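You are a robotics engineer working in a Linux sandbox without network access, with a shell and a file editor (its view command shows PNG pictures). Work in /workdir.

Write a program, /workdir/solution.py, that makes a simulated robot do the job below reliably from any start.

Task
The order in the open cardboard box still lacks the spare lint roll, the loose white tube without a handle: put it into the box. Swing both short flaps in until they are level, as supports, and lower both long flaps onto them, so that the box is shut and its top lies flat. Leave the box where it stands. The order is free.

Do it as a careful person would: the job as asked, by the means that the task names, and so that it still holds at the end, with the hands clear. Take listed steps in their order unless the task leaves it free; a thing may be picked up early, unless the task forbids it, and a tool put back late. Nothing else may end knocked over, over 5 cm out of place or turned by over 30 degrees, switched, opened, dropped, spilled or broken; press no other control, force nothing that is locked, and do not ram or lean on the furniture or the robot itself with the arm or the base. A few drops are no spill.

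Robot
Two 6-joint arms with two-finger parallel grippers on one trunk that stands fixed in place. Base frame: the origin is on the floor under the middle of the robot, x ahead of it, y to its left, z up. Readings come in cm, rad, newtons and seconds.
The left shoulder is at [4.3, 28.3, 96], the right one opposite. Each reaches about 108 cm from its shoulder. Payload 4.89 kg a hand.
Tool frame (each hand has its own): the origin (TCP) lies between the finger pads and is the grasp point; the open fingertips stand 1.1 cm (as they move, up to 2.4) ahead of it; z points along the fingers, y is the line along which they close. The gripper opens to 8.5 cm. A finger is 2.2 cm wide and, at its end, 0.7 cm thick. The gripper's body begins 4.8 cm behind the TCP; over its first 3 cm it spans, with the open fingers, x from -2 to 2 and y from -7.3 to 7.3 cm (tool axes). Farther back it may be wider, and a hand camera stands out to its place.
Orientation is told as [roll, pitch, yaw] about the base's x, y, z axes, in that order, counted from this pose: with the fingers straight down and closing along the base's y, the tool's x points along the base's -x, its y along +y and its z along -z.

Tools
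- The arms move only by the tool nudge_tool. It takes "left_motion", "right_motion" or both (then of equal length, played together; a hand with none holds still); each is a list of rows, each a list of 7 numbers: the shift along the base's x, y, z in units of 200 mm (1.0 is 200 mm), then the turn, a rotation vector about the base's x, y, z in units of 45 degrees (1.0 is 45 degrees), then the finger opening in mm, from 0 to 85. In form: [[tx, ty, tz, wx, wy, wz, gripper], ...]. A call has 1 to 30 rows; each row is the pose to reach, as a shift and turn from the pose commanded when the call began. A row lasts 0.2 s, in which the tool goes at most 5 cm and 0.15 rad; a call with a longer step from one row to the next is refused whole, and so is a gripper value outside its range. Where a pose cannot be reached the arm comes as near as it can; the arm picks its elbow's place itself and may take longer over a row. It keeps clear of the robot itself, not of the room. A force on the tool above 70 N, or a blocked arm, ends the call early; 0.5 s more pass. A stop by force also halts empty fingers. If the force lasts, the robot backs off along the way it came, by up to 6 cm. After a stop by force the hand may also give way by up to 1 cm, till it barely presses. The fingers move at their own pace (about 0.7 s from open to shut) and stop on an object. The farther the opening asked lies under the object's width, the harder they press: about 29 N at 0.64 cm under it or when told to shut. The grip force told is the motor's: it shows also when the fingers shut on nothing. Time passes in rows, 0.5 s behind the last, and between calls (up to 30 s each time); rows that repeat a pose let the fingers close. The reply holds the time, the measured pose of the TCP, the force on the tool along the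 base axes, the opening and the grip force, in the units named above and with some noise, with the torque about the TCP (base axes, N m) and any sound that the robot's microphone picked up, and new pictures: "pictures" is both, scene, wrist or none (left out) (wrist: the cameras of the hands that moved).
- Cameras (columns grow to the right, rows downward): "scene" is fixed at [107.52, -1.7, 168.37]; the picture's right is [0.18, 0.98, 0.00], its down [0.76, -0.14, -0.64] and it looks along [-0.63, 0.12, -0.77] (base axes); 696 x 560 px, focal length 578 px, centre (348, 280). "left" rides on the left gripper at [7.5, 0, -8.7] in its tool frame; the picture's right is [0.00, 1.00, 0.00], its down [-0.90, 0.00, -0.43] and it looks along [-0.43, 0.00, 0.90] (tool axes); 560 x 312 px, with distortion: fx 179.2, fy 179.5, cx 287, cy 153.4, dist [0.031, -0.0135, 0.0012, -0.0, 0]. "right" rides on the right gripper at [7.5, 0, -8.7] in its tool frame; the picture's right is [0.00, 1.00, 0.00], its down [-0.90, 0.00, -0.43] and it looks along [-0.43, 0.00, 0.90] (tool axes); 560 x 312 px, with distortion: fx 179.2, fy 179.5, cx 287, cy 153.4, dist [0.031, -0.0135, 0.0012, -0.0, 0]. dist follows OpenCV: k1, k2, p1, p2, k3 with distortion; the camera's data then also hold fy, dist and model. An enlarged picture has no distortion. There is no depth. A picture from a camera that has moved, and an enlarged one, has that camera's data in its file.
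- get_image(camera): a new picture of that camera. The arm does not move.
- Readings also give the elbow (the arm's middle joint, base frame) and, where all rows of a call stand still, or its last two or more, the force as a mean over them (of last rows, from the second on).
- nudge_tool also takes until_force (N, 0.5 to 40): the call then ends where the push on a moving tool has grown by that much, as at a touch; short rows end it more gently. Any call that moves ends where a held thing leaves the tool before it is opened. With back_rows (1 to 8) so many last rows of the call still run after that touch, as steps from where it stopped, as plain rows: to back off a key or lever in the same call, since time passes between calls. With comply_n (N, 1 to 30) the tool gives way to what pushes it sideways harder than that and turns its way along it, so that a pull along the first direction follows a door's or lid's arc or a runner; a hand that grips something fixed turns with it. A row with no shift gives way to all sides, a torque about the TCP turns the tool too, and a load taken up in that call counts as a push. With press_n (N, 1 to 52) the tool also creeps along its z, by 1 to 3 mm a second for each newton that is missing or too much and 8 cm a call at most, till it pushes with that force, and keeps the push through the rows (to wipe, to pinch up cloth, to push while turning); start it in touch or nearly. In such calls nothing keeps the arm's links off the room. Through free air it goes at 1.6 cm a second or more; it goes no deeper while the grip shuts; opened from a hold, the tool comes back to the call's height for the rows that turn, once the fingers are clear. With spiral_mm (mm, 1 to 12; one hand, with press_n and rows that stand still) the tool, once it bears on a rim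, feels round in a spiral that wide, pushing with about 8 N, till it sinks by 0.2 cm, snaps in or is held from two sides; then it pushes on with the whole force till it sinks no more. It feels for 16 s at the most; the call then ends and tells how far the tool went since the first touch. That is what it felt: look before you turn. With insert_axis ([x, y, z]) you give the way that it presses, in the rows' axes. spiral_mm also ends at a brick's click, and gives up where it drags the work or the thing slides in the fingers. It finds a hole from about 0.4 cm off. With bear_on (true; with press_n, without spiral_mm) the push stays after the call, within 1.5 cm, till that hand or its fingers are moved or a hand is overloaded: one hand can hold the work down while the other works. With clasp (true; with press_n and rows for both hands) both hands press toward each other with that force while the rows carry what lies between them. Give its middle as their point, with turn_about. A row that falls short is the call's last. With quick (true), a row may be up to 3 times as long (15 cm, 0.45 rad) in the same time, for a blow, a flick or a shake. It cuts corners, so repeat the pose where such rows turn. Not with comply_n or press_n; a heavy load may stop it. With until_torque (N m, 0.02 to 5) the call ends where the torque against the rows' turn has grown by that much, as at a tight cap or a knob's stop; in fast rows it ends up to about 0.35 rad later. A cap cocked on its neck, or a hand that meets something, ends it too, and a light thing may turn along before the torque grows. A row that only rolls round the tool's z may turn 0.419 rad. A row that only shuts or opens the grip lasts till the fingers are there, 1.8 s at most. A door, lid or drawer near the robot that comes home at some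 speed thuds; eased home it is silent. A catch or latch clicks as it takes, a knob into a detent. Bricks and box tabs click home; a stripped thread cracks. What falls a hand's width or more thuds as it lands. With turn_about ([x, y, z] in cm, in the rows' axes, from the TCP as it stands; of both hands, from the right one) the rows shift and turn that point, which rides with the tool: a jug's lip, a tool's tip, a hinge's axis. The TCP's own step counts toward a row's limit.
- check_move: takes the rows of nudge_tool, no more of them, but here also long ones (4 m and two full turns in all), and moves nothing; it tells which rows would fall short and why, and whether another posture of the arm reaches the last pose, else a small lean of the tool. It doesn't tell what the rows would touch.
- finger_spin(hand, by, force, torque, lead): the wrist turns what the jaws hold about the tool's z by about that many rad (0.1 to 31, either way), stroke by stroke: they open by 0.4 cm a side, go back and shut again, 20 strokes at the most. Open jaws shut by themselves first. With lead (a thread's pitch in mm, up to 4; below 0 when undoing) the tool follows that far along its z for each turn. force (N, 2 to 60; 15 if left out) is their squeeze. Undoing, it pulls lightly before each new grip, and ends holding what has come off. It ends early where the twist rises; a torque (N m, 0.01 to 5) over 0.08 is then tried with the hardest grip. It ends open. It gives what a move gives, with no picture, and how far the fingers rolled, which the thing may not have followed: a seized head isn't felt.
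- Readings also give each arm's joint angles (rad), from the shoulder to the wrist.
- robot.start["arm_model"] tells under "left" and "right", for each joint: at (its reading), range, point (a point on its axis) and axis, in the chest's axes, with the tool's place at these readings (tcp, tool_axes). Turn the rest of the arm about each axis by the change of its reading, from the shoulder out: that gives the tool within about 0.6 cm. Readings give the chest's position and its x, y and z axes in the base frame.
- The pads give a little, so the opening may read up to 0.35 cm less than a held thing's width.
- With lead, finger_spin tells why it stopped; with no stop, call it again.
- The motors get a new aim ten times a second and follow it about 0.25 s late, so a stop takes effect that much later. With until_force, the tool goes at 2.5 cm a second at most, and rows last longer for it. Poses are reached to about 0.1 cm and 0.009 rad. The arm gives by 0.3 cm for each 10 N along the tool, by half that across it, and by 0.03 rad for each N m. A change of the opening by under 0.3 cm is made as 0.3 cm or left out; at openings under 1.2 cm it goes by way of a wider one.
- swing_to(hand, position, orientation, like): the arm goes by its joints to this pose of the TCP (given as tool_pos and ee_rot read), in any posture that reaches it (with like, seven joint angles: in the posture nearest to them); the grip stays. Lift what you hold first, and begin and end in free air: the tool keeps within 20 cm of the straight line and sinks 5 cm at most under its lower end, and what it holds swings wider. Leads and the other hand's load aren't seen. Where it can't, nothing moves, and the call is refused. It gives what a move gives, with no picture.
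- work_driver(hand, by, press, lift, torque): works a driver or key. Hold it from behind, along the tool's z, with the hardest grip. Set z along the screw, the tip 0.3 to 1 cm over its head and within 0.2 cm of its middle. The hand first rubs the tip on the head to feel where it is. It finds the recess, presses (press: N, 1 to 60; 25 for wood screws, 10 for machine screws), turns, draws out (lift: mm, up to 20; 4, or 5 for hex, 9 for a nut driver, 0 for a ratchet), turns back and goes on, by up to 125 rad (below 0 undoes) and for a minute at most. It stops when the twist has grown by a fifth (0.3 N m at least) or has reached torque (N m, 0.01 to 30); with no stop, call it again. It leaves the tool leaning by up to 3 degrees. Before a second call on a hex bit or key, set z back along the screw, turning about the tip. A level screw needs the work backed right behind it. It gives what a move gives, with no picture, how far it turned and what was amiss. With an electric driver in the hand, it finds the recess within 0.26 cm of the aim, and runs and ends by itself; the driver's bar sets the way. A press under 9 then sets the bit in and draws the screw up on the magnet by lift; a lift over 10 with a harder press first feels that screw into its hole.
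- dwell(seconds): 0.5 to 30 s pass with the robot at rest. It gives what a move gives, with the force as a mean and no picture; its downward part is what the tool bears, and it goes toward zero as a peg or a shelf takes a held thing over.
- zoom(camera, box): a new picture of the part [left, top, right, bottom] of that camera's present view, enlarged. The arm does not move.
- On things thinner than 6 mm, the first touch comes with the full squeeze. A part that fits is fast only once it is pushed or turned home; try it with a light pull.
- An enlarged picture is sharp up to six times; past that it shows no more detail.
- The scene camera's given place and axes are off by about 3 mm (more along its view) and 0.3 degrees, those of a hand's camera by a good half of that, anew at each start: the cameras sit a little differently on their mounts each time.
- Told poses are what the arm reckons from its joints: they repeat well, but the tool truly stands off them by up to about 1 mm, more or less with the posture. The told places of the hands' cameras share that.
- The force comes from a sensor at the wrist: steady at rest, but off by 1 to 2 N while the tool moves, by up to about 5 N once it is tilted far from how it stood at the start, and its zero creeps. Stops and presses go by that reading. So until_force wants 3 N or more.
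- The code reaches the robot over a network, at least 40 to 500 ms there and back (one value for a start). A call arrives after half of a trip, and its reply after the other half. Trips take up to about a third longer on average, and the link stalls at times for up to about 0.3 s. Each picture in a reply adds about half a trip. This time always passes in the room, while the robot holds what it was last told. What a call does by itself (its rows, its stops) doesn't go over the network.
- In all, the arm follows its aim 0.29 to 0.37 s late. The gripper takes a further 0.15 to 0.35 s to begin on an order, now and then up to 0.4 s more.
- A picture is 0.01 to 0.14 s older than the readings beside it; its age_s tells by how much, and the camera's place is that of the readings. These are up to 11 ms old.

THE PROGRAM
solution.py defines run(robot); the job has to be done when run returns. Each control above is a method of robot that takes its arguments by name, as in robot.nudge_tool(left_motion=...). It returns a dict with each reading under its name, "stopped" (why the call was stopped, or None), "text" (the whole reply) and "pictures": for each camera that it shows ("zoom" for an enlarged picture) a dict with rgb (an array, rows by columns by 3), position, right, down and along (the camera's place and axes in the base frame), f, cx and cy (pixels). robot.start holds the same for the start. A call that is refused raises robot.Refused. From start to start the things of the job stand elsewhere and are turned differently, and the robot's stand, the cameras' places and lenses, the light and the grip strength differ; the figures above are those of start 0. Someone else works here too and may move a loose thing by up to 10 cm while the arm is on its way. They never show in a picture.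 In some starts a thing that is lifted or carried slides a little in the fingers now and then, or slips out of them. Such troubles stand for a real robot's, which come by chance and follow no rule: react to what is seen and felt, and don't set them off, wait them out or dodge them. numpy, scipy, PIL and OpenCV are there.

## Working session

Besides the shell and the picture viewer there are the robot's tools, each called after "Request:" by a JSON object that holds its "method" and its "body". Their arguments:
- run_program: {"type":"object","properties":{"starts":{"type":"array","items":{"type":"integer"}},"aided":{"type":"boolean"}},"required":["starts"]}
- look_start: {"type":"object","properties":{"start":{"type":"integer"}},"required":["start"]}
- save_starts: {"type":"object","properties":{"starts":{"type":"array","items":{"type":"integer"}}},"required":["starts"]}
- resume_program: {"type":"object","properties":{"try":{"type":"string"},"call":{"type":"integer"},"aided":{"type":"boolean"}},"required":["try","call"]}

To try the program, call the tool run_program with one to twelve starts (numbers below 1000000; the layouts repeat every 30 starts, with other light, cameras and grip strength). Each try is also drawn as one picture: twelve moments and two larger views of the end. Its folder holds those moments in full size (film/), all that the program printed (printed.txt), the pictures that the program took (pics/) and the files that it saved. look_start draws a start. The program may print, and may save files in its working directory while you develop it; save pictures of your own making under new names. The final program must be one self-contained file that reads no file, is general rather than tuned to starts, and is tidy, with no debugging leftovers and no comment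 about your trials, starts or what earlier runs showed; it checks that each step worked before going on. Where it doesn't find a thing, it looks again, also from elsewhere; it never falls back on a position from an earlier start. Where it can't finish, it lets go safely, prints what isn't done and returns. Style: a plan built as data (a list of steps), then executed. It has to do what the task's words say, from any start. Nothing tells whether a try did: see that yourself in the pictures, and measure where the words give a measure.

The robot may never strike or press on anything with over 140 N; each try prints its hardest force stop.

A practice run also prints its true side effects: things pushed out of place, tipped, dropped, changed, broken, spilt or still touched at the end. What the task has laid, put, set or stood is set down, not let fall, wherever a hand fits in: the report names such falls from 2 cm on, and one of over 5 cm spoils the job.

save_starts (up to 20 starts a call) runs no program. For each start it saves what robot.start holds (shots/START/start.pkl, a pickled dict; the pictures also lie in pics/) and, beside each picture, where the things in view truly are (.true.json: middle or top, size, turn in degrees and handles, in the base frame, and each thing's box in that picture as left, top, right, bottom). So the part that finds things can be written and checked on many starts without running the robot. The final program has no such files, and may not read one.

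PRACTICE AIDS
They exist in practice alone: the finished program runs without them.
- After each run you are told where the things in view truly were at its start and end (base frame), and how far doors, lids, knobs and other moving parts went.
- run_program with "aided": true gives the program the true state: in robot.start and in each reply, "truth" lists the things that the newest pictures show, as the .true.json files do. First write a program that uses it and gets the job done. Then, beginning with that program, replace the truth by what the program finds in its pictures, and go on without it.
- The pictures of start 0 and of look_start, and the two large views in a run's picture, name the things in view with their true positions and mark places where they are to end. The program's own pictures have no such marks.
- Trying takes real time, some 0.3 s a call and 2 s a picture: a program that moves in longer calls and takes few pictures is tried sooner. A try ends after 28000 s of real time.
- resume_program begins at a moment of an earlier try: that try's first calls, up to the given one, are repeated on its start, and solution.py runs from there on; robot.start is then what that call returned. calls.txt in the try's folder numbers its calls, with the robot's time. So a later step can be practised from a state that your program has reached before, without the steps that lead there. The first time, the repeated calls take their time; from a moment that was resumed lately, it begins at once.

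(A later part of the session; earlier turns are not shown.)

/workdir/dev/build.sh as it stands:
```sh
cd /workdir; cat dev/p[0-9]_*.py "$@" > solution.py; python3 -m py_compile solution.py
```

```bash
cd /workdir && cat dev/p1_core.py dev/p2_view.py
```

```text
"""Puts the spare lint roll into the open carton and shuts the carton's four flaps.

Lengths are in cm and angles in degrees, in the robot's base frame, unless a name says otherwise.
"""
from dataclasses import dataclass, replace
from functools import cached_property
from itertools import product
from typing import Callable

import cv2
import numpy as np
from scipy import ndimage
from scipy.optimize import least_squares, minimize
from scipy.spatial.transform import Rotation

HANDS = ("left", "right")
CAMERAS = ("scene", *HANDS)
UP = np.array([0.0, 0.0, 1.0])
FINGERS_DOWN = np.diag([-1.0, 1.0, -1.0])
OPEN = 8.5            # widest opening of the fingers
TIP = 2.4             # shut fingertips ahead of the TCP
BOARD = 0.5           # thickness of the corrugated board
LEVEL = -90.0         # a flap's angle when shut; 0 is upright, above 0 it leans outward
ROLL_RADIUS = 2.35
ROLL_BORE = 1.9
ROLL_LENGTH = 10.0


class Failure(Exception):
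    """A step cannot be completed."""


def unit(vector):
    return vector / np.maximum(np.linalg.norm(vector, axis=-1, keepdims=True), 1e-9)


def turn(axis, degrees):
    return cv2.Rodrigues(np.radians(degrees) * np.asarray(axis, float))[0]


def heading(degrees):
    return np.array([np.cos(np.radians(degrees)), np.sin(np.radians(degrees)), 0.0])


def hand_axes(yaw=0.0, lean=0.0):
    """Tool axes with the fingers down, leaned about their closing line and turned by yaw."""
    return turn(UP, yaw) @ FINGERS_DOWN @ turn([0, 1, 0], lean)


# ---------------------------------------------------------------- the robot

class Arm:
    """Kinematics of one arm, and its shape as a set of balls."""

    LEAST_ELBOW_BEND = 0.35   # rad

    def __init__(self, start, hand):
        model = start["arm_model"][hand]
        origin, axes = np.array(start["chest position"]), np.array(start["chest axes"])
        self.rest = np.array(model["at"])
        self.limits = np.array(model["range"]).T
        self.points = origin + np.array(model["point"]) @ axes
        self.axes = np.array(model["axis"]) @ axes
        self.tcp = origin + np.array(model["tcp"]) @ axes
        self.tool = (np.array(model["tool_axes"]) @ axes).T
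        self.load = []        # balls that cover what the hand holds, in the tool's frame

    def forward(self, joints):
        """The joints' points and axes, the TCP and the tool's axes at these joint angles."""
        rotation, shift, points, axes = np.eye(3), np.zeros(3), [], []
        for point, axis, change in zip(self.points, self.axes, joints - self.rest):
            points.append(rotation @ point + shift)
            axes.append(rotation @ axis)
            rotation = rotation @ turn(axis, np.degrees(change))
            shift = points[-1] - rotation @ point
        return np.array(points), np.array(axes), rotation @ self.tcp + shift, rotation @ self.tool

    def inverse(self, position, tool):
        """Joint angles for a pose, or None where it is out of easy reach."""
        joints = self.rest
        for _ in range(30):
            points, axes, tcp, now = self.forward(joints)
            error = np.r_[position - tcp, 30 * Rotation.from_matrix(tool @ now.T).as_rotvec()]
            if np.linalg.norm(error) < 0.05:
                return joints if joints[3] > self.LEAST_ELBOW_BEND else None
            jacobian = np.r_[np.cross(axes, tcp - points).T, 30 * axes.T]
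            step = jacobian.T @ np.linalg.solve(jacobian @ jacobian.T + np.eye(6), error)
            joints = np.clip(joints + step / max(1.0, 2 * np.abs(step).max()), *self.limits)
        return None

    def balls(self, joints, gap):
        """Rows of x, y, z, radius that cover the arm and its hand."""
        points, _, tcp, tool = self.forward(np.asarray(joints))
        shoulder, elbow, wrist, bend = points[1], points[3], points[4], points[5]
        head = tcp + tool[:, 2] * ((bend - tcp) @ tool[:, 2])
        across = bend - wrist
        links = [(shoulder, elbow + across, 5.8), (elbow, wrist, 4.0),
                 (wrist - 0.16 * across, bend, 4.2), (bend, head, 4.2),
                 (head - 2 * tool[:, 2], tcp - 10 * tool[:, 2], 4.3)]
        rows = [[*centre, radius] for first, last, radius in links
                for centre in np.linspace(first, last, 2 + int(np.linalg.norm(last - first) / 2))]
        hand = [(8.0, 0, -9.8, 3.1), (-4.6, 0, -10.3, 3.3), (0, 0, -7.8, 3.6), *self.load]
        for side in (-1, 1):
            pad, tip = side * (gap / 2 + 0.4), TIP - 1.3 * (gap / OPEN) ** 2
            hand += [(0, pad, tip - 0.9, 1.2), (0, pad, tip - 2.2, 1.3),
                     (0, pad + side * 0.6, tip - 3.8, 1.6), (0, pad + side * 1.2, tip - 5.5, 2.0),
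                     (0, side * (3.8 + gap / 6), -6.3, 2.4)]
        return np.array(rows + [[*(tcp + tool @ ball[:3]), ball[3]] for ball in hand])

    def clearance(self, poses, gap, carton):
        """The least room between arm and carton over these poses; -inf if one is out of reach."""
        least = np.inf
        for position, tool in poses:
            joints = self.inverse(position, tool)
            if joints is None:
                return -np.inf
            balls = self.balls(joints, gap)
            least = min(least, (carton.distance(balls[:, :3]) - balls[:, 3]).min())
        return least


class Rig:
    """The robot, driven by absolute poses."""

    MOST_ROWS = 30

    def __init__(self, robot):
        self.robot = robot
        self.readings = dict(robot.start)
        self.arms = {hand: Arm(robot.start, hand) for hand in HANDS}
        self.opening = {hand: float(np.clip(self.gap(hand), 0, OPEN)) for hand in HANDS}

    def position(self, hand):
        return np.array(self.readings[hand + "_tool_pos"], float)

    def tool(self, hand):
        return Rotation.from_euler("xyz", self.readings[hand + "_ee_rot"]).as_matrix() @ FINGERS_DOWN

    def pose(self, hand):
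        return self.position(hand), self.tool(hand)

    def gap(self, hand):
        return self.readings[hand + "_finger_gap"]

    def squeeze(self, hand):
        return self.readings[hand + "_finger_force"]

    def play(self, hand, poses, **options):
        """Runs poses as rows and returns why they were stopped, or None."""
        for first in range(0, len(poses), self.MOST_ROWS):
            batch = poses[first:first + self.MOST_ROWS]
            origin, axes = self.position(hand), self.tool(hand)
            rows = [np.r_[(position - origin) / 20,
                          Rotation.from_matrix(tool @ axes.T).as_rotvec(degrees=True) / 45,
                          10 * self.opening[hand]].tolist()
                    for position, tool in batch]
            reply = self.robot.nudge_tool(**{hand + "_motion": rows}, **options)
            self.readings.update(reply)
            if reply["stopped"]:
                return reply["stopped"]
            if np.linalg.norm(self.position(hand) - batch[-1][0]) > 1.0:
                raise Failure(f"the {hand} hand fell short of its goal")
        return None

    def move(self, hand, waypoints, step=4.0, **options):
        """Goes through the waypoints in straight lines and tells whether it got to the end."""
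        return self.play(hand, trace([self.pose(hand), *waypoints], step), **options) is None

    def feel_down(self, hand, lowest):
        """Lowers the TCP slowly and tells whether it met the same support twice above `lowest`."""
        goal, touched_at = at_height(self.pose(hand), lowest), np.inf
        while not self.move(hand, [goal], 0.18, until_force=4.0):
            if touched_at - self.position(hand)[2] < 0.3:
                return True
            touched_at = self.position(hand)[2]
        return False

    def grip(self, hand, opening):
        self.opening[hand] = opening
        self.play(hand, [self.pose(hand)] * 4)

    def view(self, picture):
        balls = [self.arms[hand].balls(self.readings[hand + "_joint angles"], self.gap(hand))
                 for hand in HANDS]
        return View(picture, np.vstack(balls))

    def look(self, cameras=CAMERAS):
        views = []
        for camera in cameras:
            reply = self.robot.get_image(camera=camera)
            views.append(self.view(reply["pictures"][camera]))
        return views


def trace(waypoints, step, turn_step=7.0):
    """Closely spaced poses along the waypoints, the first left out; the wrist never winds round."""
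    poses = []
    for first, last in zip(waypoints, waypoints[1:]):
        begin, end = (Rotation.from_matrix(tool @ FINGERS_DOWN).as_rotvec(degrees=True)
                      for _, tool in (first, last))
        count = 1 + int(max(np.linalg.norm(last[0] - first[0]) / step,
                            np.linalg.norm(end - begin) / turn_step))
        poses += [(position, turn(swing, 1.0) @ FINGERS_DOWN) for position, swing
                  in zip(np.linspace(first[0], last[0], count + 1), np.linspace(begin, end, count + 1))][1:]
    return poses


def raised(pose, by):
    return pose[0] + UP * by, pose[1]


def at_height(pose, height):
    return raised(pose, height - pose[0][2])


# ---------------------------------------------------------------- the things

@dataclass(frozen=True)
class Panel:
    """A wall or flap: it reaches `half` both ways along its hinge and `length` away from it."""
    hinge: np.ndarray
    along: np.ndarray
    away: np.ndarray
    half: float
    length: float

    def point(self, along, away):
        """A point by its fractions: -1 to 1 along the hinge, 0 to 1 away from it."""
        return self.hinge + self.along * self.half * along + self.away * self.length * away


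@dataclass(frozen=True)
class Carton:
    """Sides 0 and 2 bear the long flaps, 1 and 3 the short ones; side 0 faces along `yaw`.

    The default measures are the carton's nominal ones, from which the fit to the pictures begins.
    """
    x: float = 0.0
    y: float = 0.0
    rim: float = 0.0
    yaw: float = 0.0
    width: float = 31.4
    length: float = 40.4
    depth: float = 21.2
    flap_length: float = 15.6
    angles: tuple = (5.0, 5.0, 5.0, 5.0)

    @property
    def middle(self):
        return np.array([self.x, self.y, self.rim])

    @property
    def table(self):
        return self.rim - self.depth

    @property
    def top(self):
        return self.rim + self.flap_length

    def outward(self, side):
        return heading(self.yaw + 90 * side)

    def wall(self, side):
        short = side % 2
        span, reach = (self.width, self.length) if short else (self.length, self.width)
        hinge = self.middle + self.outward(side) * reach / 2 - UP * BOARD * short
        return Panel(hinge, self.outward(side + 1), -UP, span / 2, hinge[2] - self.table)

    def flap(self, side):
        angle = np.radians(self.angles[side])
        wall = self.wall(side)
        away = self.outward(side) * np.sin(angle) + UP * np.cos(angle)
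        return replace(wall, away=away, half=wall.half - BOARD / 2, length=self.flap_length)

    def placed(self, middle, yaw):
        return replace(self, x=middle[0], y=middle[1], rim=middle[2], yaw=yaw)

    def with_flap(self, side, angle):
        return replace(self, angles=self.angles[:side] + (angle,) + self.angles[side + 1:])

    @cached_property
    def panels(self):
        return [part(side) for side in range(4) for part in (self.wall, self.flap)]

    def distance(self, points):
        """How far each point is from the nearest wall or flap."""
        distances = []
        for panel in self.panels:
            offset = points - panel.hinge
            nearest = (np.outer(np.clip(offset @ panel.along, -panel.half, panel.half), panel.along)
                       + np.outer(np.clip(offset @ panel.away, 0, panel.length), panel.away))
            distances.append(np.linalg.norm(offset - nearest, axis=1))
        return np.min(distances, axis=0)

    def surrounds(self, points, margin=0.0):
        """Whether each point lies within the walls, seen from above."""
        offset = points - self.middle
        return ((np.abs(offset @ self.outward(0)) < self.width / 2 + margin)
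                & (np.abs(offset @ self.outward(1)) < self.length / 2 + margin))

    def hides(self, eye, points):
        """Whether a wall or flap stands between the eye and each point."""
        rays = points - eye
        just_short = 1 - 1.0 / np.linalg.norm(rays, axis=-1)
        hidden = np.zeros(points.shape[:-1], bool)
        for panel in self.panels:
            normal, offset = np.cross(panel.along, panel.away), eye - panel.hinge
            share = -(offset @ normal) / (rays @ normal + 1e-9)
            along = offset @ panel.along + share * (rays @ panel.along)
            away = offset @ panel.away + share * (rays @ panel.away)
            hidden |= ((share > 0) & (share < just_short) & (np.abs(along) < panel.half)
                       & (away > 0) & (away < panel.length))
        return hidden


@dataclass(frozen=True)
class Roll:
    centre: np.ndarray
    axis: np.ndarray

    @property
    def upright(self):
        return abs(self.axis[2]) > 0.7

    @property
    def half_height(self):
        return ROLL_LENGTH / 2 if self.upright else ROLL_RADIUS

    @property
    def foot(self):
        return self.centre - UP * self.half_height

    def shift_from(self, other):
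        """How far, sideways, its ends are from those of another sighting."""
        swing = np.linalg.norm(np.cross(self.axis, other.axis)) * ROLL_LENGTH / 2
        return np.linalg.norm((self.centre - other.centre)[:2]) + swing


# ---------------------------------------------------------------- seeing

class View:
    """One picture, freed of distortion, with its camera and the part that the robot leaves free."""

    DIRECTIONS = 16

    def __init__(self, picture, robot_balls):
        self.eye = np.array(picture["position"], float)
        self.axes = np.array([picture["right"], picture["down"], picture["along"]], float)
        self.focal = np.array([picture["f"], picture.get("fy", picture["f"])], float)
        self.centre = np.array([picture["cx"], picture["cy"]], float) - 0.5
        rgb = np.asarray(picture["rgb"], np.float32)
        free = np.ones(rgb.shape[:2], np.uint8)
        if picture.get("dist") is not None:
            matrix = np.diag([*self.focal, 1.0])
            matrix[:2, 2] = self.centre
            rgb, free = (cv2.undistort(image, matrix, np.array(picture["dist"], float))
                         for image in (rgb, free))
        self.colour = np.log(cv2.GaussianBlur(rgb, (0, 0), 0.8) + 12)
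        free[self.covered_by(robot_balls, free.shape)] = 0
        self.free = cv2.erode(free, np.ones((5, 5), np.uint8), borderValue=0) > 0

    def covered_by(self, balls, shape):
        pixels = np.dstack(np.meshgrid(np.arange(shape[1]), np.arange(shape[0])))
        rays = unit(np.dstack([(pixels - self.centre) / self.focal, np.ones(shape)])) @ self.axes
        rays, covered = rays.reshape(-1, 3), np.zeros(shape[0] * shape[1], bool)
        for *centre, radius in balls:
            distance = np.linalg.norm(centre - self.eye)
            if distance > radius:
                covered |= rays @ (centre - self.eye) > np.sqrt(distance ** 2 - radius ** 2)
        return covered.reshape(shape)

    def project(self, points):
        """The points' pixels, and the pixels to a cm there."""
        local = (points - self.eye) @ self.axes.T
        depth = np.maximum(local[..., 2:], 0.01)
        return self.centre + self.focal * local[..., :2] / depth, self.focal[0] / depth[..., 0]

    def index(self, pixels):
        columns = np.clip(pixels[..., 0] + 0.5, 0, self.free.shape[1] - 1).astype(int)
        rows = np.clip(pixels[..., 1] + 0.5, 0, self.free.shape[0] - 1).astype(int)
        return rows, columns

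    def shows(self, points, carton):
        return self.free[self.index(self.project(points)[0])] & ~carton.hides(self.eye, points)

    def read(self, image, points):
        return sample(image, self.project(points)[0])

    @cached_property
    def tint(self):
        """How far each pixel is from grey, allowing for the warmth of indoor light."""
        return np.ptp(self.colour - np.float32([0.05, 0.0, -0.05]), axis=2)

    @cached_property
    def whiteness(self):
        return self.colour.min(axis=2) - self.tint

    @cached_property
    def edge_distances(self):
        """For each direction, each pixel's distance from a long edge that runs that way."""
        dx, dy = (cv2.Sobel(self.colour, cv2.CV_32F, *order) for order in ((1, 0), (0, 1)))
        edges = cv2.Canny(np.int16(1000 * dx), np.int16(1000 * dy), 200, 450, L2gradient=True) > 0
        xx, xy, yy = (cv2.GaussianBlur((a * b).sum(axis=2), (0, 0), 2.0)
                      for a, b in ((dx, dx), (dx, dy), (dy, dy)))
        course = np.arctan2(2 * xy, xx - yy) / 2 + np.pi / 2
        maps = []
        for angle in np.arange(self.DIRECTIONS) * np.pi / self.DIRECTIONS:
            chosen = edges & self.free & (np.abs(np.sin(course - angle)) < 0.2)
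            _, labels, stats, _ = cv2.connectedComponentsWithStats(np.uint8(chosen))
            chosen &= stats[labels, cv2.CC_STAT_AREA] >= 10
            maps.append(cv2.distanceTransform(np.uint8(~chosen), cv2.DIST_L2, 3))
        return np.minimum(maps, 1000)

    def edge_evidence(self, points, direction):
        """Near 1 where the picture shows an edge through a point along that direction."""
        pixels, scale = self.project(points)
        run = self.project(points + direction)[0] - pixels
        kind = np.rint(np.arctan2(run[..., 1], run[..., 0]) / np.pi * self.DIRECTIONS).astype(int)
        rows, columns = self.index(pixels)
        miss = self.edge_distances[kind % self.DIRECTIONS, rows, columns] / scale
        return np.where(self.free[rows, columns], np.exp(-(miss / 1.5) ** 2), 0.3)


def sample(image, pixels):
    return ndimage.map_coordinates(image, [pixels[..., 1], pixels[..., 0]], order=1, mode="nearest")


def peaks(scored, apart, count):
    """The best of (score, place, thing) whose places lie at least `apart` from each other."""
    kept = []
    for _, place, thing in sorted(scored, key=lambda entry: -entry[0]):
        if all(np.linalg.norm(place - other) >= apart for other, _ in kept):
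            kept.append((place, thing))
            if len(kept) == count:
                break
    return [thing for _, thing in kept]
```

```bash
cd /workdir && cat dev/p5_plan.py dev/p6_job.py
```

```text
# ---------------------------------------------------------------- planning motions

ROOMY = 2.5           # more clearance than this is not sought
TIGHT = 0.4           # less clearance than this is not used
GRIP = 2 * ROLL_RADIUS - 0.7
RELEASE = 2 * ROLL_RADIUS + 1.5


def plan_route(arm, first, last, gap, carton):
    """Waypoints from one pose to another: up, across and down, no higher than the carton demands."""
    needed = min(ROOMY, arm.clearance([first], gap, carton), arm.clearance([last], gap, carton))
    levels = (carton.table + ROLL_LENGTH + 6, carton.rim + 12, carton.top + 7, carton.top + 13)
    for leave, arrive in sorted(product(levels, levels), key=sum):
        way = [at_height(first, max(leave, first[0][2])), at_height(last, max(arrive, last[0][2])), last]
        if arm.clearance(trace([first, *way], 3.0), gap, carton) > max(needed, 0.0) - 0.3:
            return way
    return None


def plan_push(arms, carton, side):
    """The hand, and the poses that bring its shut fingertips behind a flap and swing it level."""
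    hinge, outward = carton.wall(side).hinge, carton.outward(side)
    overlap, half_finger = 3.5, 1.2

    def tip(angle):
        sin, cos = np.sin(np.radians(angle)), np.cos(np.radians(angle))
        if angle > 0:
            return hinge + (outward * sin + UP * cos) * carton.flap_length + outward * half_finger - UP * overlap
        on_face = hinge + (outward * sin + UP * cos) * (carton.flap_length - overlap)
        return on_face + outward * half_finger * cos - UP * BOARD / 2 * sin

    arc = [tip(angle) for angle in np.linspace(max(carton.angles[side], 5.0), LEVEL, 14)]
    behind = arc[0] + outward * 3.5
    tips = [np.r_[behind[:2], carton.top + 3.5], behind, *arc]
    nearest_first = sorted(arms, key=lambda hand: np.linalg.norm(arms[hand].points[0] - behind))
    for lean, hand in product((0, -10, -20, -30), nearest_first):
        tool = hand_axes(0, lean)
        poses = [(point - tool[:, 2] * TIP + UP * half_finger * abs(tool[2, 0]), tool) for point in tips]
        if all(arms[hand].inverse(*pose) is not None for pose in poses):
            return hand, poses
    raise Failure("neither hand reaches the flap")


def plan_grasp(arm, carton, roll):
    """The pose and the opening with which to come down on the roll, or None where no hand fits."""
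    if roll.upright:
        opening, point = OPEN, roll.centre + UP * (ROLL_LENGTH / 2 - 2.0)
        options = [((point, hand_axes(yaw, lean)), abs(yaw) / 200 + abs(lean) / 15)
                   for yaw, lean in product((0, -45, 45, -90, 90), (0, -10, 10, -20, 20, -30))]
    else:
        opening, bearing = RELEASE + 0.5, np.degrees(np.arctan2(roll.axis[1], roll.axis[0])) % 180
        options = []
        for yaw, tilt in product((bearing, bearing - 180), (0, -12, 12, -24, 24)):
            tool = turn(roll.axis, tilt) @ hand_axes(yaw)
            if abs(yaw) < 135:
                options.append(((roll.centre - tool[:, 2] * (0.5 + abs(tilt) / 40), tool),
                                abs(yaw) / 200 + abs(tilt) / 15))
    rooms = [min(ROOMY, arm.clearance([raised(pose, by) for by in (0, 5, 10, 16)], opening, carton))
             for pose, _ in options]
    usable = [(room - cost, pose) for room, (pose, cost) in zip(rooms, options) if room > TIGHT]
    return (max(usable, key=lambda entry: entry[0])[1], opening) if usable else None


def plan_delivery(arm, carton, side, lean, hang):
    """Waypoints in over the shut flap on `side`, ending above the spot that leaves the arm most room.

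    `hang` is how far the roll reaches below the TCP. Gives None where the arm does not fit in.
    """
    def way(values):
        inward, across, yaw = values
        tool = hand_axes(yaw, lean)
        above = carton.middle + UP * (hang + 4.0)
        spot = carton.middle - carton.outward(side) * inward + carton.outward(side + 1) * across
        return [(above + carton.outward(side) * (carton.length / 2 + 12), tool), (above, tool),
                (spot + UP * max(0.0, 8.0 - hang), tool)]

    def room(values):
        _, above, spot = way(values)
        descent = trace([spot, at_height(spot, carton.table + 2.0 + hang)], 4.0)
        return max(arm.clearance([above, spot, *descent], RELEASE, carton), -10.0)

    def cost(values):
        return abs(values[2]) / 200 - room(values)

    coarse = np.array(min(product((3, 5, 7), (-3, 0, 3, 6), range(-135, 136, 45)), key=cost), float)
    best = minimize(cost, coarse, method="Nelder-Mead", bounds=[(1, 7), (-8, 8), (-135, 135)], options={
        "initial_simplex": np.vstack([coarse, coarse - np.diag([1, 1.5, 15])]), "maxfev": 40}).x
    return way(best) if room(best) > TIGHT else None


# ---------------------------------------------------------------- the job

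class Job:
    """What is known of the carton and the roll, and the actions that the plan's steps name."""

    def __init__(self, robot):
        self.rig = Rig(robot)
        self.carton = None
        self.entry = None         # the short side over which the roll is brought in
        self.packer = None        # the hand that brings it
        self.taken_from = None    # the pose at which the held roll was gripped
        self.mistaken = []        # sightings that proved not to be the roll

    # ---- getting about

    def travel(self, hand, goal):
        """Goes to a pose clear of the carton; tells False if the held roll was lost on the way."""
        rig = self.rig
        gap = max(rig.gap(hand), rig.opening[hand])
        way = plan_route(rig.arms[hand], rig.pose(hand), goal, gap, self.carton)
        if way is None:
            raise Failure(f"the {hand} hand has no clear way")
        return self.follow(hand, way)

    def follow(self, hand, way):
        loaded = bool(self.rig.arms[hand].load)
        arrived = self.rig.move(hand, way, 3.0 if loaded else 4.0)
        if loaded and not self.holding():
            return False
        if not arrived:
            raise Failure(f"something stopped the {hand} arm")
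        return True

    def lookout(self, hand, ahead=-14.0, aside=34.0):
        """Sends the shut hand to a place high beside the carton, by default out of the other's way."""
        offset = [ahead, aside if hand == "left" else -aside, self.carton.flap_length + 16]
        goal = self.carton.middle + offset, hand_axes()
        self.rig.opening[hand] = 0.0
        if np.linalg.norm(self.rig.position(hand) - goal[0]) > 2.0:
            self.travel(hand, goal)

    # ---- the carton

    def locate_carton(self):
        rig = self.rig
        views = [rig.view(rig.robot.start["pictures"][camera]) for camera in CAMERAS]
        for shift in ([0, 0, 6], [8, 0, 0], None):
            self.carton = find_carton(views, Carton(), range(-90, 90, 6))
            if self.carton:
                break
            if shift is None:
                raise Failure("no open carton is to be seen")
            for hand in HANDS:
                rig.opening[hand] = 0.0
                rig.move(hand, [(rig.position(hand) + shift, hand_axes())])
            views = rig.look()
        for hand in HANDS:
            self.lookout(hand)
        self.carton = fit_carton(views[1:] + rig.look(HANDS), self.carton, FIT_ALL)

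    def inspect_carton(self):
        """Brings the carton's place and its flaps' angles up to date, with both hands out of the way."""
        for hand in HANDS:
            self.lookout(hand)
        views, known = self.rig.look(), self.carton
        seen = fit_carton(views[1:], known, FIT_SHIFT)
        if edge_support(views, seen) < CARTON_SUPPORT:
            found = find_carton(views, known, known.yaw + np.arange(-42, 43, 6))
            if found:
                seen = fit_carton(views[1:], known.placed([found.x, found.y, known.rim], found.yaw), FIT_SHIFT)
        if edge_support(views[1:], seen) > edge_support(views[1:], known) + 0.12:
            self.carton = known.placed([seen.x, seen.y, known.rim], seen.yaw)
        for side in range(4):
            if side % 2 == 0 or LEVEL not in self.carton.angles[::2]:
                self.carton = self.carton.with_flap(side, flap_angle(views, self.carton, side))

    def shut_flap(self, side):
        """Done once the flap is felt to rest at the rim and is not seen to rise again."""
        if side % 2 == 0 and self.carton.angles[1::2] != (LEVEL, LEVEL):
            raise Failure("the short flaps are not both level")
        for _ in range(4):
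            rests = self.push_flap(side)
            self.inspect_carton()
            if rests and self.carton.angles[side] == LEVEL:
                return
        raise Failure("the flap does not come to rest level")

    def push_flap(self, side):
        rig, carton = self.rig, self.carton
        hand, poses = plan_push(rig.arms, carton, side)
        level = poses[-1][0][2]
        tolerance = 0.6 if LEVEL in carton.angles else 1.5
        self.travel(hand, poses[0])
        swung = rig.move(hand, poses[1:-1] + [raised(poses[-1], 1.5)], 2.0, until_force=3.5)
        touched = swung and rig.feel_down(hand, level - tolerance - 0.5)
        error = rig.position(hand)[2] - level
        rests = touched and abs(error) < tolerance
        if rests:
            self.carton = replace(carton, rim=carton.rim + error).with_flap(side, LEVEL)
        rig.move(hand, [at_height(rig.pose(hand), level + 8 if rests else poses[0][0][2])])
        return rests

    # ---- the roll

    def locate_roll(self):
        roll = self.search()
        if roll is None:
            raise Failure("the roll is nowhere to be seen")
        self.entry = max((1, 3), key=lambda side: self.carton.outward(side) @ (roll.centre - self.carton.middle))
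        self.packer = "left" if self.carton.outward(self.entry)[1] > 0 else "right"

    def search(self):
        """The likeliest sighting of the roll, looking from one place after another; or None."""
        area = patch(self.carton.middle * [1, 0, 0], 30, 78, 1.0)
        for place, hand in [((), None), *product(((-14, 8), (-12, 58), (8, 36)), HANDS)]:
            for other in sorted(HANDS, key=lambda name: name == hand):
                self.lookout(other, *(place if other == hand else ()))
            views = self.rig.look([hand] if hand else CAMERAS)
            for roll in find_rolls(views, self.carton, area, close=False):
                if self.within_reach(roll) and all(roll.shift_from(other) > 4 for other in self.mistaken):
                    for other in HANDS:
                        self.lookout(other)
                    return roll
        return None

    def within_reach(self, roll):
        hands = [self.packer] if self.packer and not self.in_carton(roll) else HANDS
        return any(self.rig.arms[hand].inverse(roll.centre + UP * 10, hand_axes()) is not None for hand in hands)

    def look_near(self, point):
        """The roll as the packing hand's camera shows it around a point, or None."""
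        rolls = find_rolls(self.rig.look([self.packer]), self.carton, patch(point, 16, 16, 0.7), close=True)
        return rolls[0] if rolls else None

    def in_carton(self, roll):
        return self.carton.surrounds(roll.centre) and roll.centre[2] + roll.half_height < self.carton.rim - 1

    def holding(self):
        return self.rig.gap(self.packer) > GRIP + 0.08 and self.rig.squeeze(self.packer) > 2.0

    def pack_roll(self):
        left_inside = False
        for _ in range(8):
            roll = self.search()
            if self.in_carton(roll) if roll else left_inside:
                return
            if roll is None:
                raise Failure("the roll is nowhere to be seen")
            roll = self.take(roll)
            if roll:
                left_inside, seen_inside = self.deliver(roll)
                if seen_inside:
                    return
            self.inspect_carton()
        raise Failure("the roll could not be held and brought in")

    def take(self, roll):
        """Comes down on the roll in stages, looking anew at each, and grips it; None if that fails."""
        rig, hand = self.rig, self.packer
        stages = ((16.0, 3.0), (6.5, 1.2), (0.0, 0.9))    # height over the grasp, shift put up with
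        stage = 0
        for looks in range(12):
            plan = plan_grasp(rig.arms[hand], self.carton, roll)
            if plan is None:
                self.mistaken.append(roll)
                break
            (grasp, rig.opening[hand]), (height, tolerance) = plan, stages[stage]
            if stage == 0:
                self.travel(hand, raised(grasp, height))
            else:
                over = at_height(grasp, rig.position(hand)[2])
                rig.move(hand, [over, raised(grasp, height)], 0.5, until_force=5.0)
            arrived = rig.position(hand)[2] < grasp[0][2] + height + 1.5
            seen = self.look_near(roll.centre)
            if seen is None and stage == 0:
                self.mistaken += [roll] if looks == 0 and not roll.upright else []
                break
            steady = arrived and seen is not None and seen.shift_from(roll) < tolerance
            if steady and height == 0:
                rig.grip(hand, GRIP)
                if self.holding():
                    position, tool = self.taken_from = rig.pose(hand)
                    rig.arms[hand].load = [(*((roll.centre + roll.axis * along - position) @ tool), 2.7)
                                           for along in (-3, 0, 3)]
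                    return roll
                rig.grip(hand, plan[1])
            stage = stage + 1 if steady and height > 0 else 0
            roll = seen or roll
        self.let_go()
        return None

    def deliver(self, roll):
        """Sets the held roll down in the carton; tells whether it was let go there, and seen there."""
        rig, hand = self.rig, self.packer
        position, tool = rig.pose(hand)
        hang = position[2] - roll.foot[2]
        lean = np.degrees(np.arcsin(tool[2, 0]))
        way = plan_delivery(rig.arms[hand], self.carton, self.entry, lean, hang)
        if way is None:
            raise Failure("the arm does not fit into the carton")
        gate, above, spot = way
        carried = (self.follow(hand, [at_height(rig.pose(hand), gate[0][2])])
                   and self.travel(hand, above if self.carton.surrounds(position) else gate)
                   and self.follow(hand, [above, spot]))
        if carried and not rig.feel_down(hand, self.carton.table + hang - 1.0) and self.holding():
            raise Failure("no support is felt in the carton")
        inside = self.carton.surrounds(rig.position(hand))
        self.let_go()
        if not inside:
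            return False, False
        self.follow(hand, [at_height(rig.pose(hand), max(spot[0][2], rig.position(hand)[2])), above])
        seen = self.look_near(self.carton.middle)
        self.follow(hand, [gate] if carried else [])
        return carried, seen is not None and self.in_carton(seen)

    def let_go(self):
        """Opens the packing hand and draws it up off the roll."""
        rig, hand = self.rig, self.packer
        rig.grip(hand, max(RELEASE, rig.opening[hand]))
        rig.arms[hand].load = []
        if rig.position(hand)[2] < self.carton.rim:
            rig.move(hand, [raised(rig.pose(hand), 6.0)], 1.5)

    def withdraw(self):
        """Puts a held roll back where it was taken and moves both hands away."""
        if self.packer and self.rig.arms[self.packer].load:
            if self.travel(self.packer, raised(self.taken_from, 3.0)):
                self.rig.feel_down(self.packer, self.taken_from[0][2] - 1.0)
            self.let_go()
        for hand in HANDS if self.carton else ():
            self.lookout(hand)


@dataclass(frozen=True)
class Step:
    words: str
    action: Callable[[Job], None]


PLAN = [
    Step("find the carton", Job.locate_carton),
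    Step("find the spare lint roll", Job.locate_roll),
    Step("swing in the short flap beside the roll", lambda job: job.shut_flap(job.entry)),
    Step("put the roll into the carton", Job.pack_roll),
    Step("look the carton over", Job.inspect_carton),
    Step("swing in the other short flap", lambda job: job.shut_flap(4 - job.entry)),
    Step("lower the far long flap", lambda job: job.shut_flap(0)),
    Step("lower the near long flap", lambda job: job.shut_flap(2)),
    Step("move the hands clear", Job.withdraw),
]


def run(robot):
    job = Job(robot)
    for index, step in enumerate(PLAN):
        try:
            step.action(job)
        except (Failure, robot.Refused) as reason:
            print(f"Stopped: {reason}.")
            print("Not done:", "; ".join(rest.words for rest in PLAN[index:]))
            try:
                job.withdraw()
            except (Failure, robot.Refused) as hindrance:
                print(f"The hands could not be moved clear: {hindrance}.")
            return
    print("Done: the roll is in the carton and all four flaps lie level.")
```

```bash
cd /workdir && cat dev/p3_carton.py dev/p4_roll.py
```

```text
# ---------------------------------------------------------------- finding the carton

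CARTON_SUPPORT = 0.5      # the least share of its borders that a found carton shows


def carton_guesses(views, like, yaws):
    """Coarse places at which the views show the hinges and the flaps' free edges of such a carton."""
    cell, scored = 2.0, []
    across, heights = np.arange(-60, 61, cell), np.arange(76, 128, cell)
    lattice = np.stack(np.meshgrid(across, across, heights, indexing="ij"), axis=-1)
    nominal = like.placed(np.zeros(3), 0.0)
    for yaw in yaws:
        grid = lattice @ turn(UP, yaw).T + [60.0, 0.0, 0.0]
        score = np.zeros(grid.shape[:-1])
        for kind in (0, 1):
            evidence = sum(view.edge_evidence(grid, heading(yaw + 90 - 90 * kind)) for view in views)
            lines = ndimage.uniform_filter1d(evidence, int(nominal.flap(kind).half / cell) * 2 + 1,
                                             axis=1 - kind, mode="constant")
            for side, away in product((kind, kind + 2), (0, 1)):
                offset = nominal.flap(side).point(0, away) / cell
                score += (1 + away) * ndimage.shift(lines, -offset, order=1)
        for _ in range(3):
            best = np.unravel_index(score.argmax(), score.shape)
            scored.append((score[best], np.r_[grid[best], yaw / 4], like.placed(grid[best], yaw)))
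            score[np.linalg.norm(grid - grid[best], axis=-1) < 4] = 0
    return peaks(scored, 4.0, 5)


def edge_pieces(panels):
    """Both ends of short pieces along the panels' borders."""
    corners = np.array([[panel.point(*corner) for corner in ((-1, 0), (-1, 1), (1, 1), (1, 0))]
                        for panel in panels])
    first, last = corners.reshape(-1, 1, 3), np.roll(corners, -1, axis=1).reshape(-1, 1, 3)
    marks = first + (last - first) * np.linspace(0.03, 0.97, 7)[:, None]
    return np.stack([marks[:, :-1], marks[:, 1:]], axis=2).reshape(-1, 2, 3)


def match_edges(view, carton, pieces, reach):
    """Looks to either side of each piece, up to `reach` cm, for an edge in the picture.

    Returns which pieces are in view, which found an edge, its pixel, and the pieces' normals.
    """
    ends, scale = view.project(pieces)
    run = ends[:, 1] - ends[:, 0]
    normals = unit(run)[:, ::-1] * [1, -1]
    seen = view.shows(pieces, carton).all(axis=1) & (np.linalg.norm(run, axis=1) > 4)
    offsets = np.arange(-16.0, 17.0)
    stations = ends[:, :1] + run[:, None] * np.linspace(0, 1, 9)[:, None]
    pixels = stations[:, :, None] + normals[:, None, None] * offsets[:, None]
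    profiles = np.array([sample(view.colour[..., channel], pixels) for channel in range(3)])
    low, high = np.percentile(np.gradient(profiles, axis=3), [25, 75], axis=2)
    slope = np.maximum(low, -high).max(axis=0)
    span = np.maximum(reach * scale.mean(axis=1), 1.5)[:, None]
    crests = (slope == ndimage.maximum_filter1d(slope, 3)) & (slope > 0.02) & (np.abs(offsets) <= span)
    merit = crests * np.minimum(slope, 0.1) * np.exp(-(offsets / span) ** 2)
    found = ends.mean(axis=1) + normals * offsets[merit.argmax(axis=1), None]
    return seen, seen & crests.any(axis=1), found, normals


def edge_support(views, carton, pieces=None):
    """The share of the carton's visible borders, or of these pieces, that lie on pictured edges."""
    pieces = edge_pieces(carton.panels) if pieces is None else pieces
    matches = [match_edges(view, carton, pieces, 0.4) for view in views]
    return sum(match[1].sum() for match in matches) / (3 + sum(match[0].sum() for match in matches))


def fit_carton(views, carton, leeway):
    """Moves the carton's model onto the edges; `leeway` is how far each measure is in doubt."""
    def build(values):
        return Carton(*values[:8], tuple(values[8:]))

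    def misses(values):
        middles = edge_pieces(build(values).panels).mean(axis=1)
        parts = [((view.project(middles)[0] - found) * normals).sum(axis=1)[hit]
                 for view, (_, hit, found, normals) in zip(views, matches)]
        return np.concatenate(parts + [(values - prior) / leeway])

    prior = values = np.array([carton.x, carton.y, carton.rim, carton.yaw, carton.width,
                               carton.length, carton.depth, carton.flap_length, *carton.angles])
    for reach in (2.0, 1.2, 0.7, 0.5):
        pieces = edge_pieces(carton.panels)
        matches = [match_edges(view, carton, pieces, reach) for view in views]
        values = least_squares(misses, values, loss="soft_l1", max_nfev=6).x
        carton = build(values)
    return carton


FIT_SHIFT = np.array([3, 3, 0.002, 6] + [0.002] * 4 + [0.01] * 4)
FIT_PLACE = np.array([3, 3, 3, 6] + [0.02] * 4 + [1] * 4)
FIT_ALL = np.array([3, 3, 3, 6] + [0.2] * 4 + [5] * 4)


def find_carton(views, like, yaws):
    """Where the views show such a carton, or None."""
    fits = [fit_carton(views, guess, FIT_PLACE) for guess in carton_guesses(views, like, yaws)]
    best = max(fits, key=lambda fit: edge_support(views, fit))
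    return best if edge_support(views, best) > CARTON_SUPPORT else None


def flap_angle(views, carton, side):
    """The angle at which the views show a flap raised; LEVEL where they show it at none."""
    angles, support = np.arange(LEVEL, 61, 2), []
    for angle in angles:
        trial = carton.with_flap(side, angle)
        one_end, free_edge, other_end, _ = np.split(edge_pieces([trial.flap(side)]), 4)
        support.append(edge_support(views, trial, np.vstack([one_end, free_edge, free_edge, other_end])))
    best = np.argmax(support)
    return angles[best] if support[best] > max(0.6, max(support[:5]) + 0.1) else LEVEL


# ---------------------------------------------------------------- finding the roll

def roll_likeness(view, carton, centres, axes):
    """How well each pose of a white, hollow tube explains the view, and how much of it is in view."""
    centres, toward = centres[:, None], (view.eye - centres)[:, None]
    axes = axes[:, None] * np.copysign(1, (toward * axes[:, None]).sum(axis=2, keepdims=True))
    level = toward - axes * (toward * axes).sum(axis=2, keepdims=True)
    near = unit(level)
    aside = np.cross(axes, near)
    graze = np.arccos(np.minimum(ROLL_RADIUS / np.linalg.norm(level, axis=2, keepdims=True), 1))

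    def surface(angles, radius, height):
        return centres + axes * height + radius * (near * np.cos(angles) + aside * np.sin(angles))

    def grey(points):
        return np.clip((0.48 - view.read(view.tint, points)) / 0.22, 0, 1)

    def contrast(bright, dark):
        seen = view.shows(bright, carton) & view.free[view.index(view.project(dark)[0])]
        step = view.read(view.whiteness, bright) - view.read(view.whiteness, dark)
        merit = np.maximum(np.tanh(step / 0.4), -0.2) * grey(bright)
        return (merit * seen).sum(axis=1), seen.sum(axis=1)

    half, wall = ROLL_LENGTH / 2, (ROLL_RADIUS + ROLL_BORE) / 2
    blur = np.maximum(0.25, 1.3 / view.project(centres)[1])[..., None]
    inner, outer = ROLL_RADIUS - blur, ROLL_RADIUS + blur
    mouth = np.pi + (np.pi - graze) * np.linspace(-0.8, 0.8, 7)[:, None]
    foot = graze * np.linspace(-0.6, 0.6, 7)[:, None]
    heights = np.linspace(-0.8, 0.8, 7)[:, None] * half
    circle = np.linspace(0, 2 * np.pi, 12, endpoint=False)[:, None]
    merits, counts = np.swapaxes([
        contrast(surface(mouth, wall, half - blur / 2), surface(mouth, outer, half + blur)),
        contrast(surface(foot, inner, blur - half), surface(foot, outer, -blur - half)),
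        contrast(surface(graze, inner, heights), surface(graze, outer, heights)),
        contrast(surface(-graze, inner, heights), surface(-graze, outer, heights))], 0, 1)
    outline = merits.sum(axis=0) / np.maximum(counts.sum(axis=0), 1)
    merit, count = contrast(surface(circle, wall, half), surface(circle, ROLL_BORE - 1.5 * blur, half))
    bore_share = np.clip((unit(toward - axes * half) * axes).sum(axis=2)[:, 0] - 0.35, 0, 0.45)
    body = np.hstack([surface(graze * part, ROLL_RADIUS, heights) for part in (-0.3, 0, 0.3)])
    shown = view.shows(body, carton)
    stained = ((1 - grey(body)) * shown).sum(axis=1) / np.maximum(shown.sum(axis=1), 1)
    likeness = (1 - bore_share) * outline + bore_share * merit / np.maximum(count, 1)
    return likeness * (1 - stained), counts.sum(axis=0) / 28


def roll_scores(views, carton, centres, axes):
    """The likeness over all views, lowered for poses of which little is in view."""
    likeness, seen = np.swapaxes([roll_likeness(view, carton, centres, axes) for view in views], 0, 1)
    return (likeness * seen).sum(axis=0) / np.maximum(seen.sum(axis=0), 0.8)


def fit_roll(views, carton, roll):
    """The best pose near a guess, and its score."""
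    bearing = np.degrees(np.arctan2(roll.axis[1], roll.axis[0]))
    moves = np.array(list(product(*[(0, -1, 1)] * 3, (0,) if roll.upright else (0, -8, 8))))
    best = np.r_[roll.centre, bearing]
    for size in (0.6, 0.6, 0.4, 0.3, 0.2, 0.2, 0.1, 0.1):
        trials = best + size * moves
        axes = np.array([UP if roll.upright else heading(trial[3]) for trial in trials])
        scores = roll_scores(views, carton, trials[:, :3], axes)
        pick = (scores - 0.01 * (trials[:, 2] - roll.centre[2]) ** 2).argmax()
        best = trials[pick]
    return Roll(best[:3], axes[pick]), scores[pick]


def stands_out(views, carton, centres, height):
    """A quick test: whether each point looks grey, and whiter than much of the ground around it."""
    ground = centres[:, None] + np.array([heading(a) for a in range(0, 360, 45)]) * 6.5 - UP * height
    votes = np.zeros(len(centres))
    for view in views:
        here, around = (view.index(view.project(points)[0]) for points in (centres, ground))
        whiter = (view.whiteness[here][:, None] > view.whiteness[around] + 0.2).mean(axis=1) > 0.3
        votes += view.shows(centres, carton) * np.where(view.tint[here] < 0.4, whiter, -0.6)
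    return votes > 0


def roll_candidates(views, carton, feet):
    """Fitted poses, with their scores, of a roll that stands or lies on one of the points `feet`."""
    feet = feet[stands_out(views, carton, feet + UP * 1.5, 1.5)]
    fits = []
    for height, axes in ((ROLL_LENGTH / 2, [UP]), (ROLL_RADIUS, [heading(a) for a in range(0, 180, 15)])):
        centres, scored = feet + UP * height, []
        for axis in axes:
            scores = roll_scores(views, carton, centres, np.tile(axis, (len(centres), 1)))
            scored += [(scores[i], centres[i], Roll(centres[i], axis)) for i in np.flatnonzero(scores > 0.2)]
        fits += [fit_roll(views, carton, guess) for guess in peaks(scored, 4.0, 3)]
    return fits


def patch(middle, half_x, half_y, cell):
    """Level points around a middle."""
    steps = product(np.arange(-half_x, half_x + 0.1, cell), np.arange(-half_y, half_y + 0.1, cell), [0])
    return middle + np.array(list(steps))


def resting_places(carton, points):
    """Where the roll could rest, over these points: on the table, in the carton, on a shut flap."""
    inside, outside = carton.surrounds(points, -2.0), ~carton.surrounds(points, 2.0)
    floor = points * [1, 1, 0]
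    on_top = floor[inside] + UP * (carton.rim - BOARD / 2)
    return np.vstack([floor[outside] + UP * carton.table, floor[inside] + UP * (carton.table + 2.0),
                      on_top[carton.distance(on_top) < BOARD]])


def find_rolls(views, carton, points, close):
    """What may be the roll over these points, the likeliest first; close views have to be clearer."""
    def margin(fit):
        return fit[1] - (0.55 if fit[0].upright else 0.76 if close else 0.66)

    fits = roll_candidates(views, carton, resting_places(carton, points))
    return [fit[0] for fit in sorted(fits, key=margin, reverse=True) if margin(fit) > 0]
```

```bash
cd /workdir && sh dev/build.sh dev/tail.py && echo ok
```

```text
ok
```

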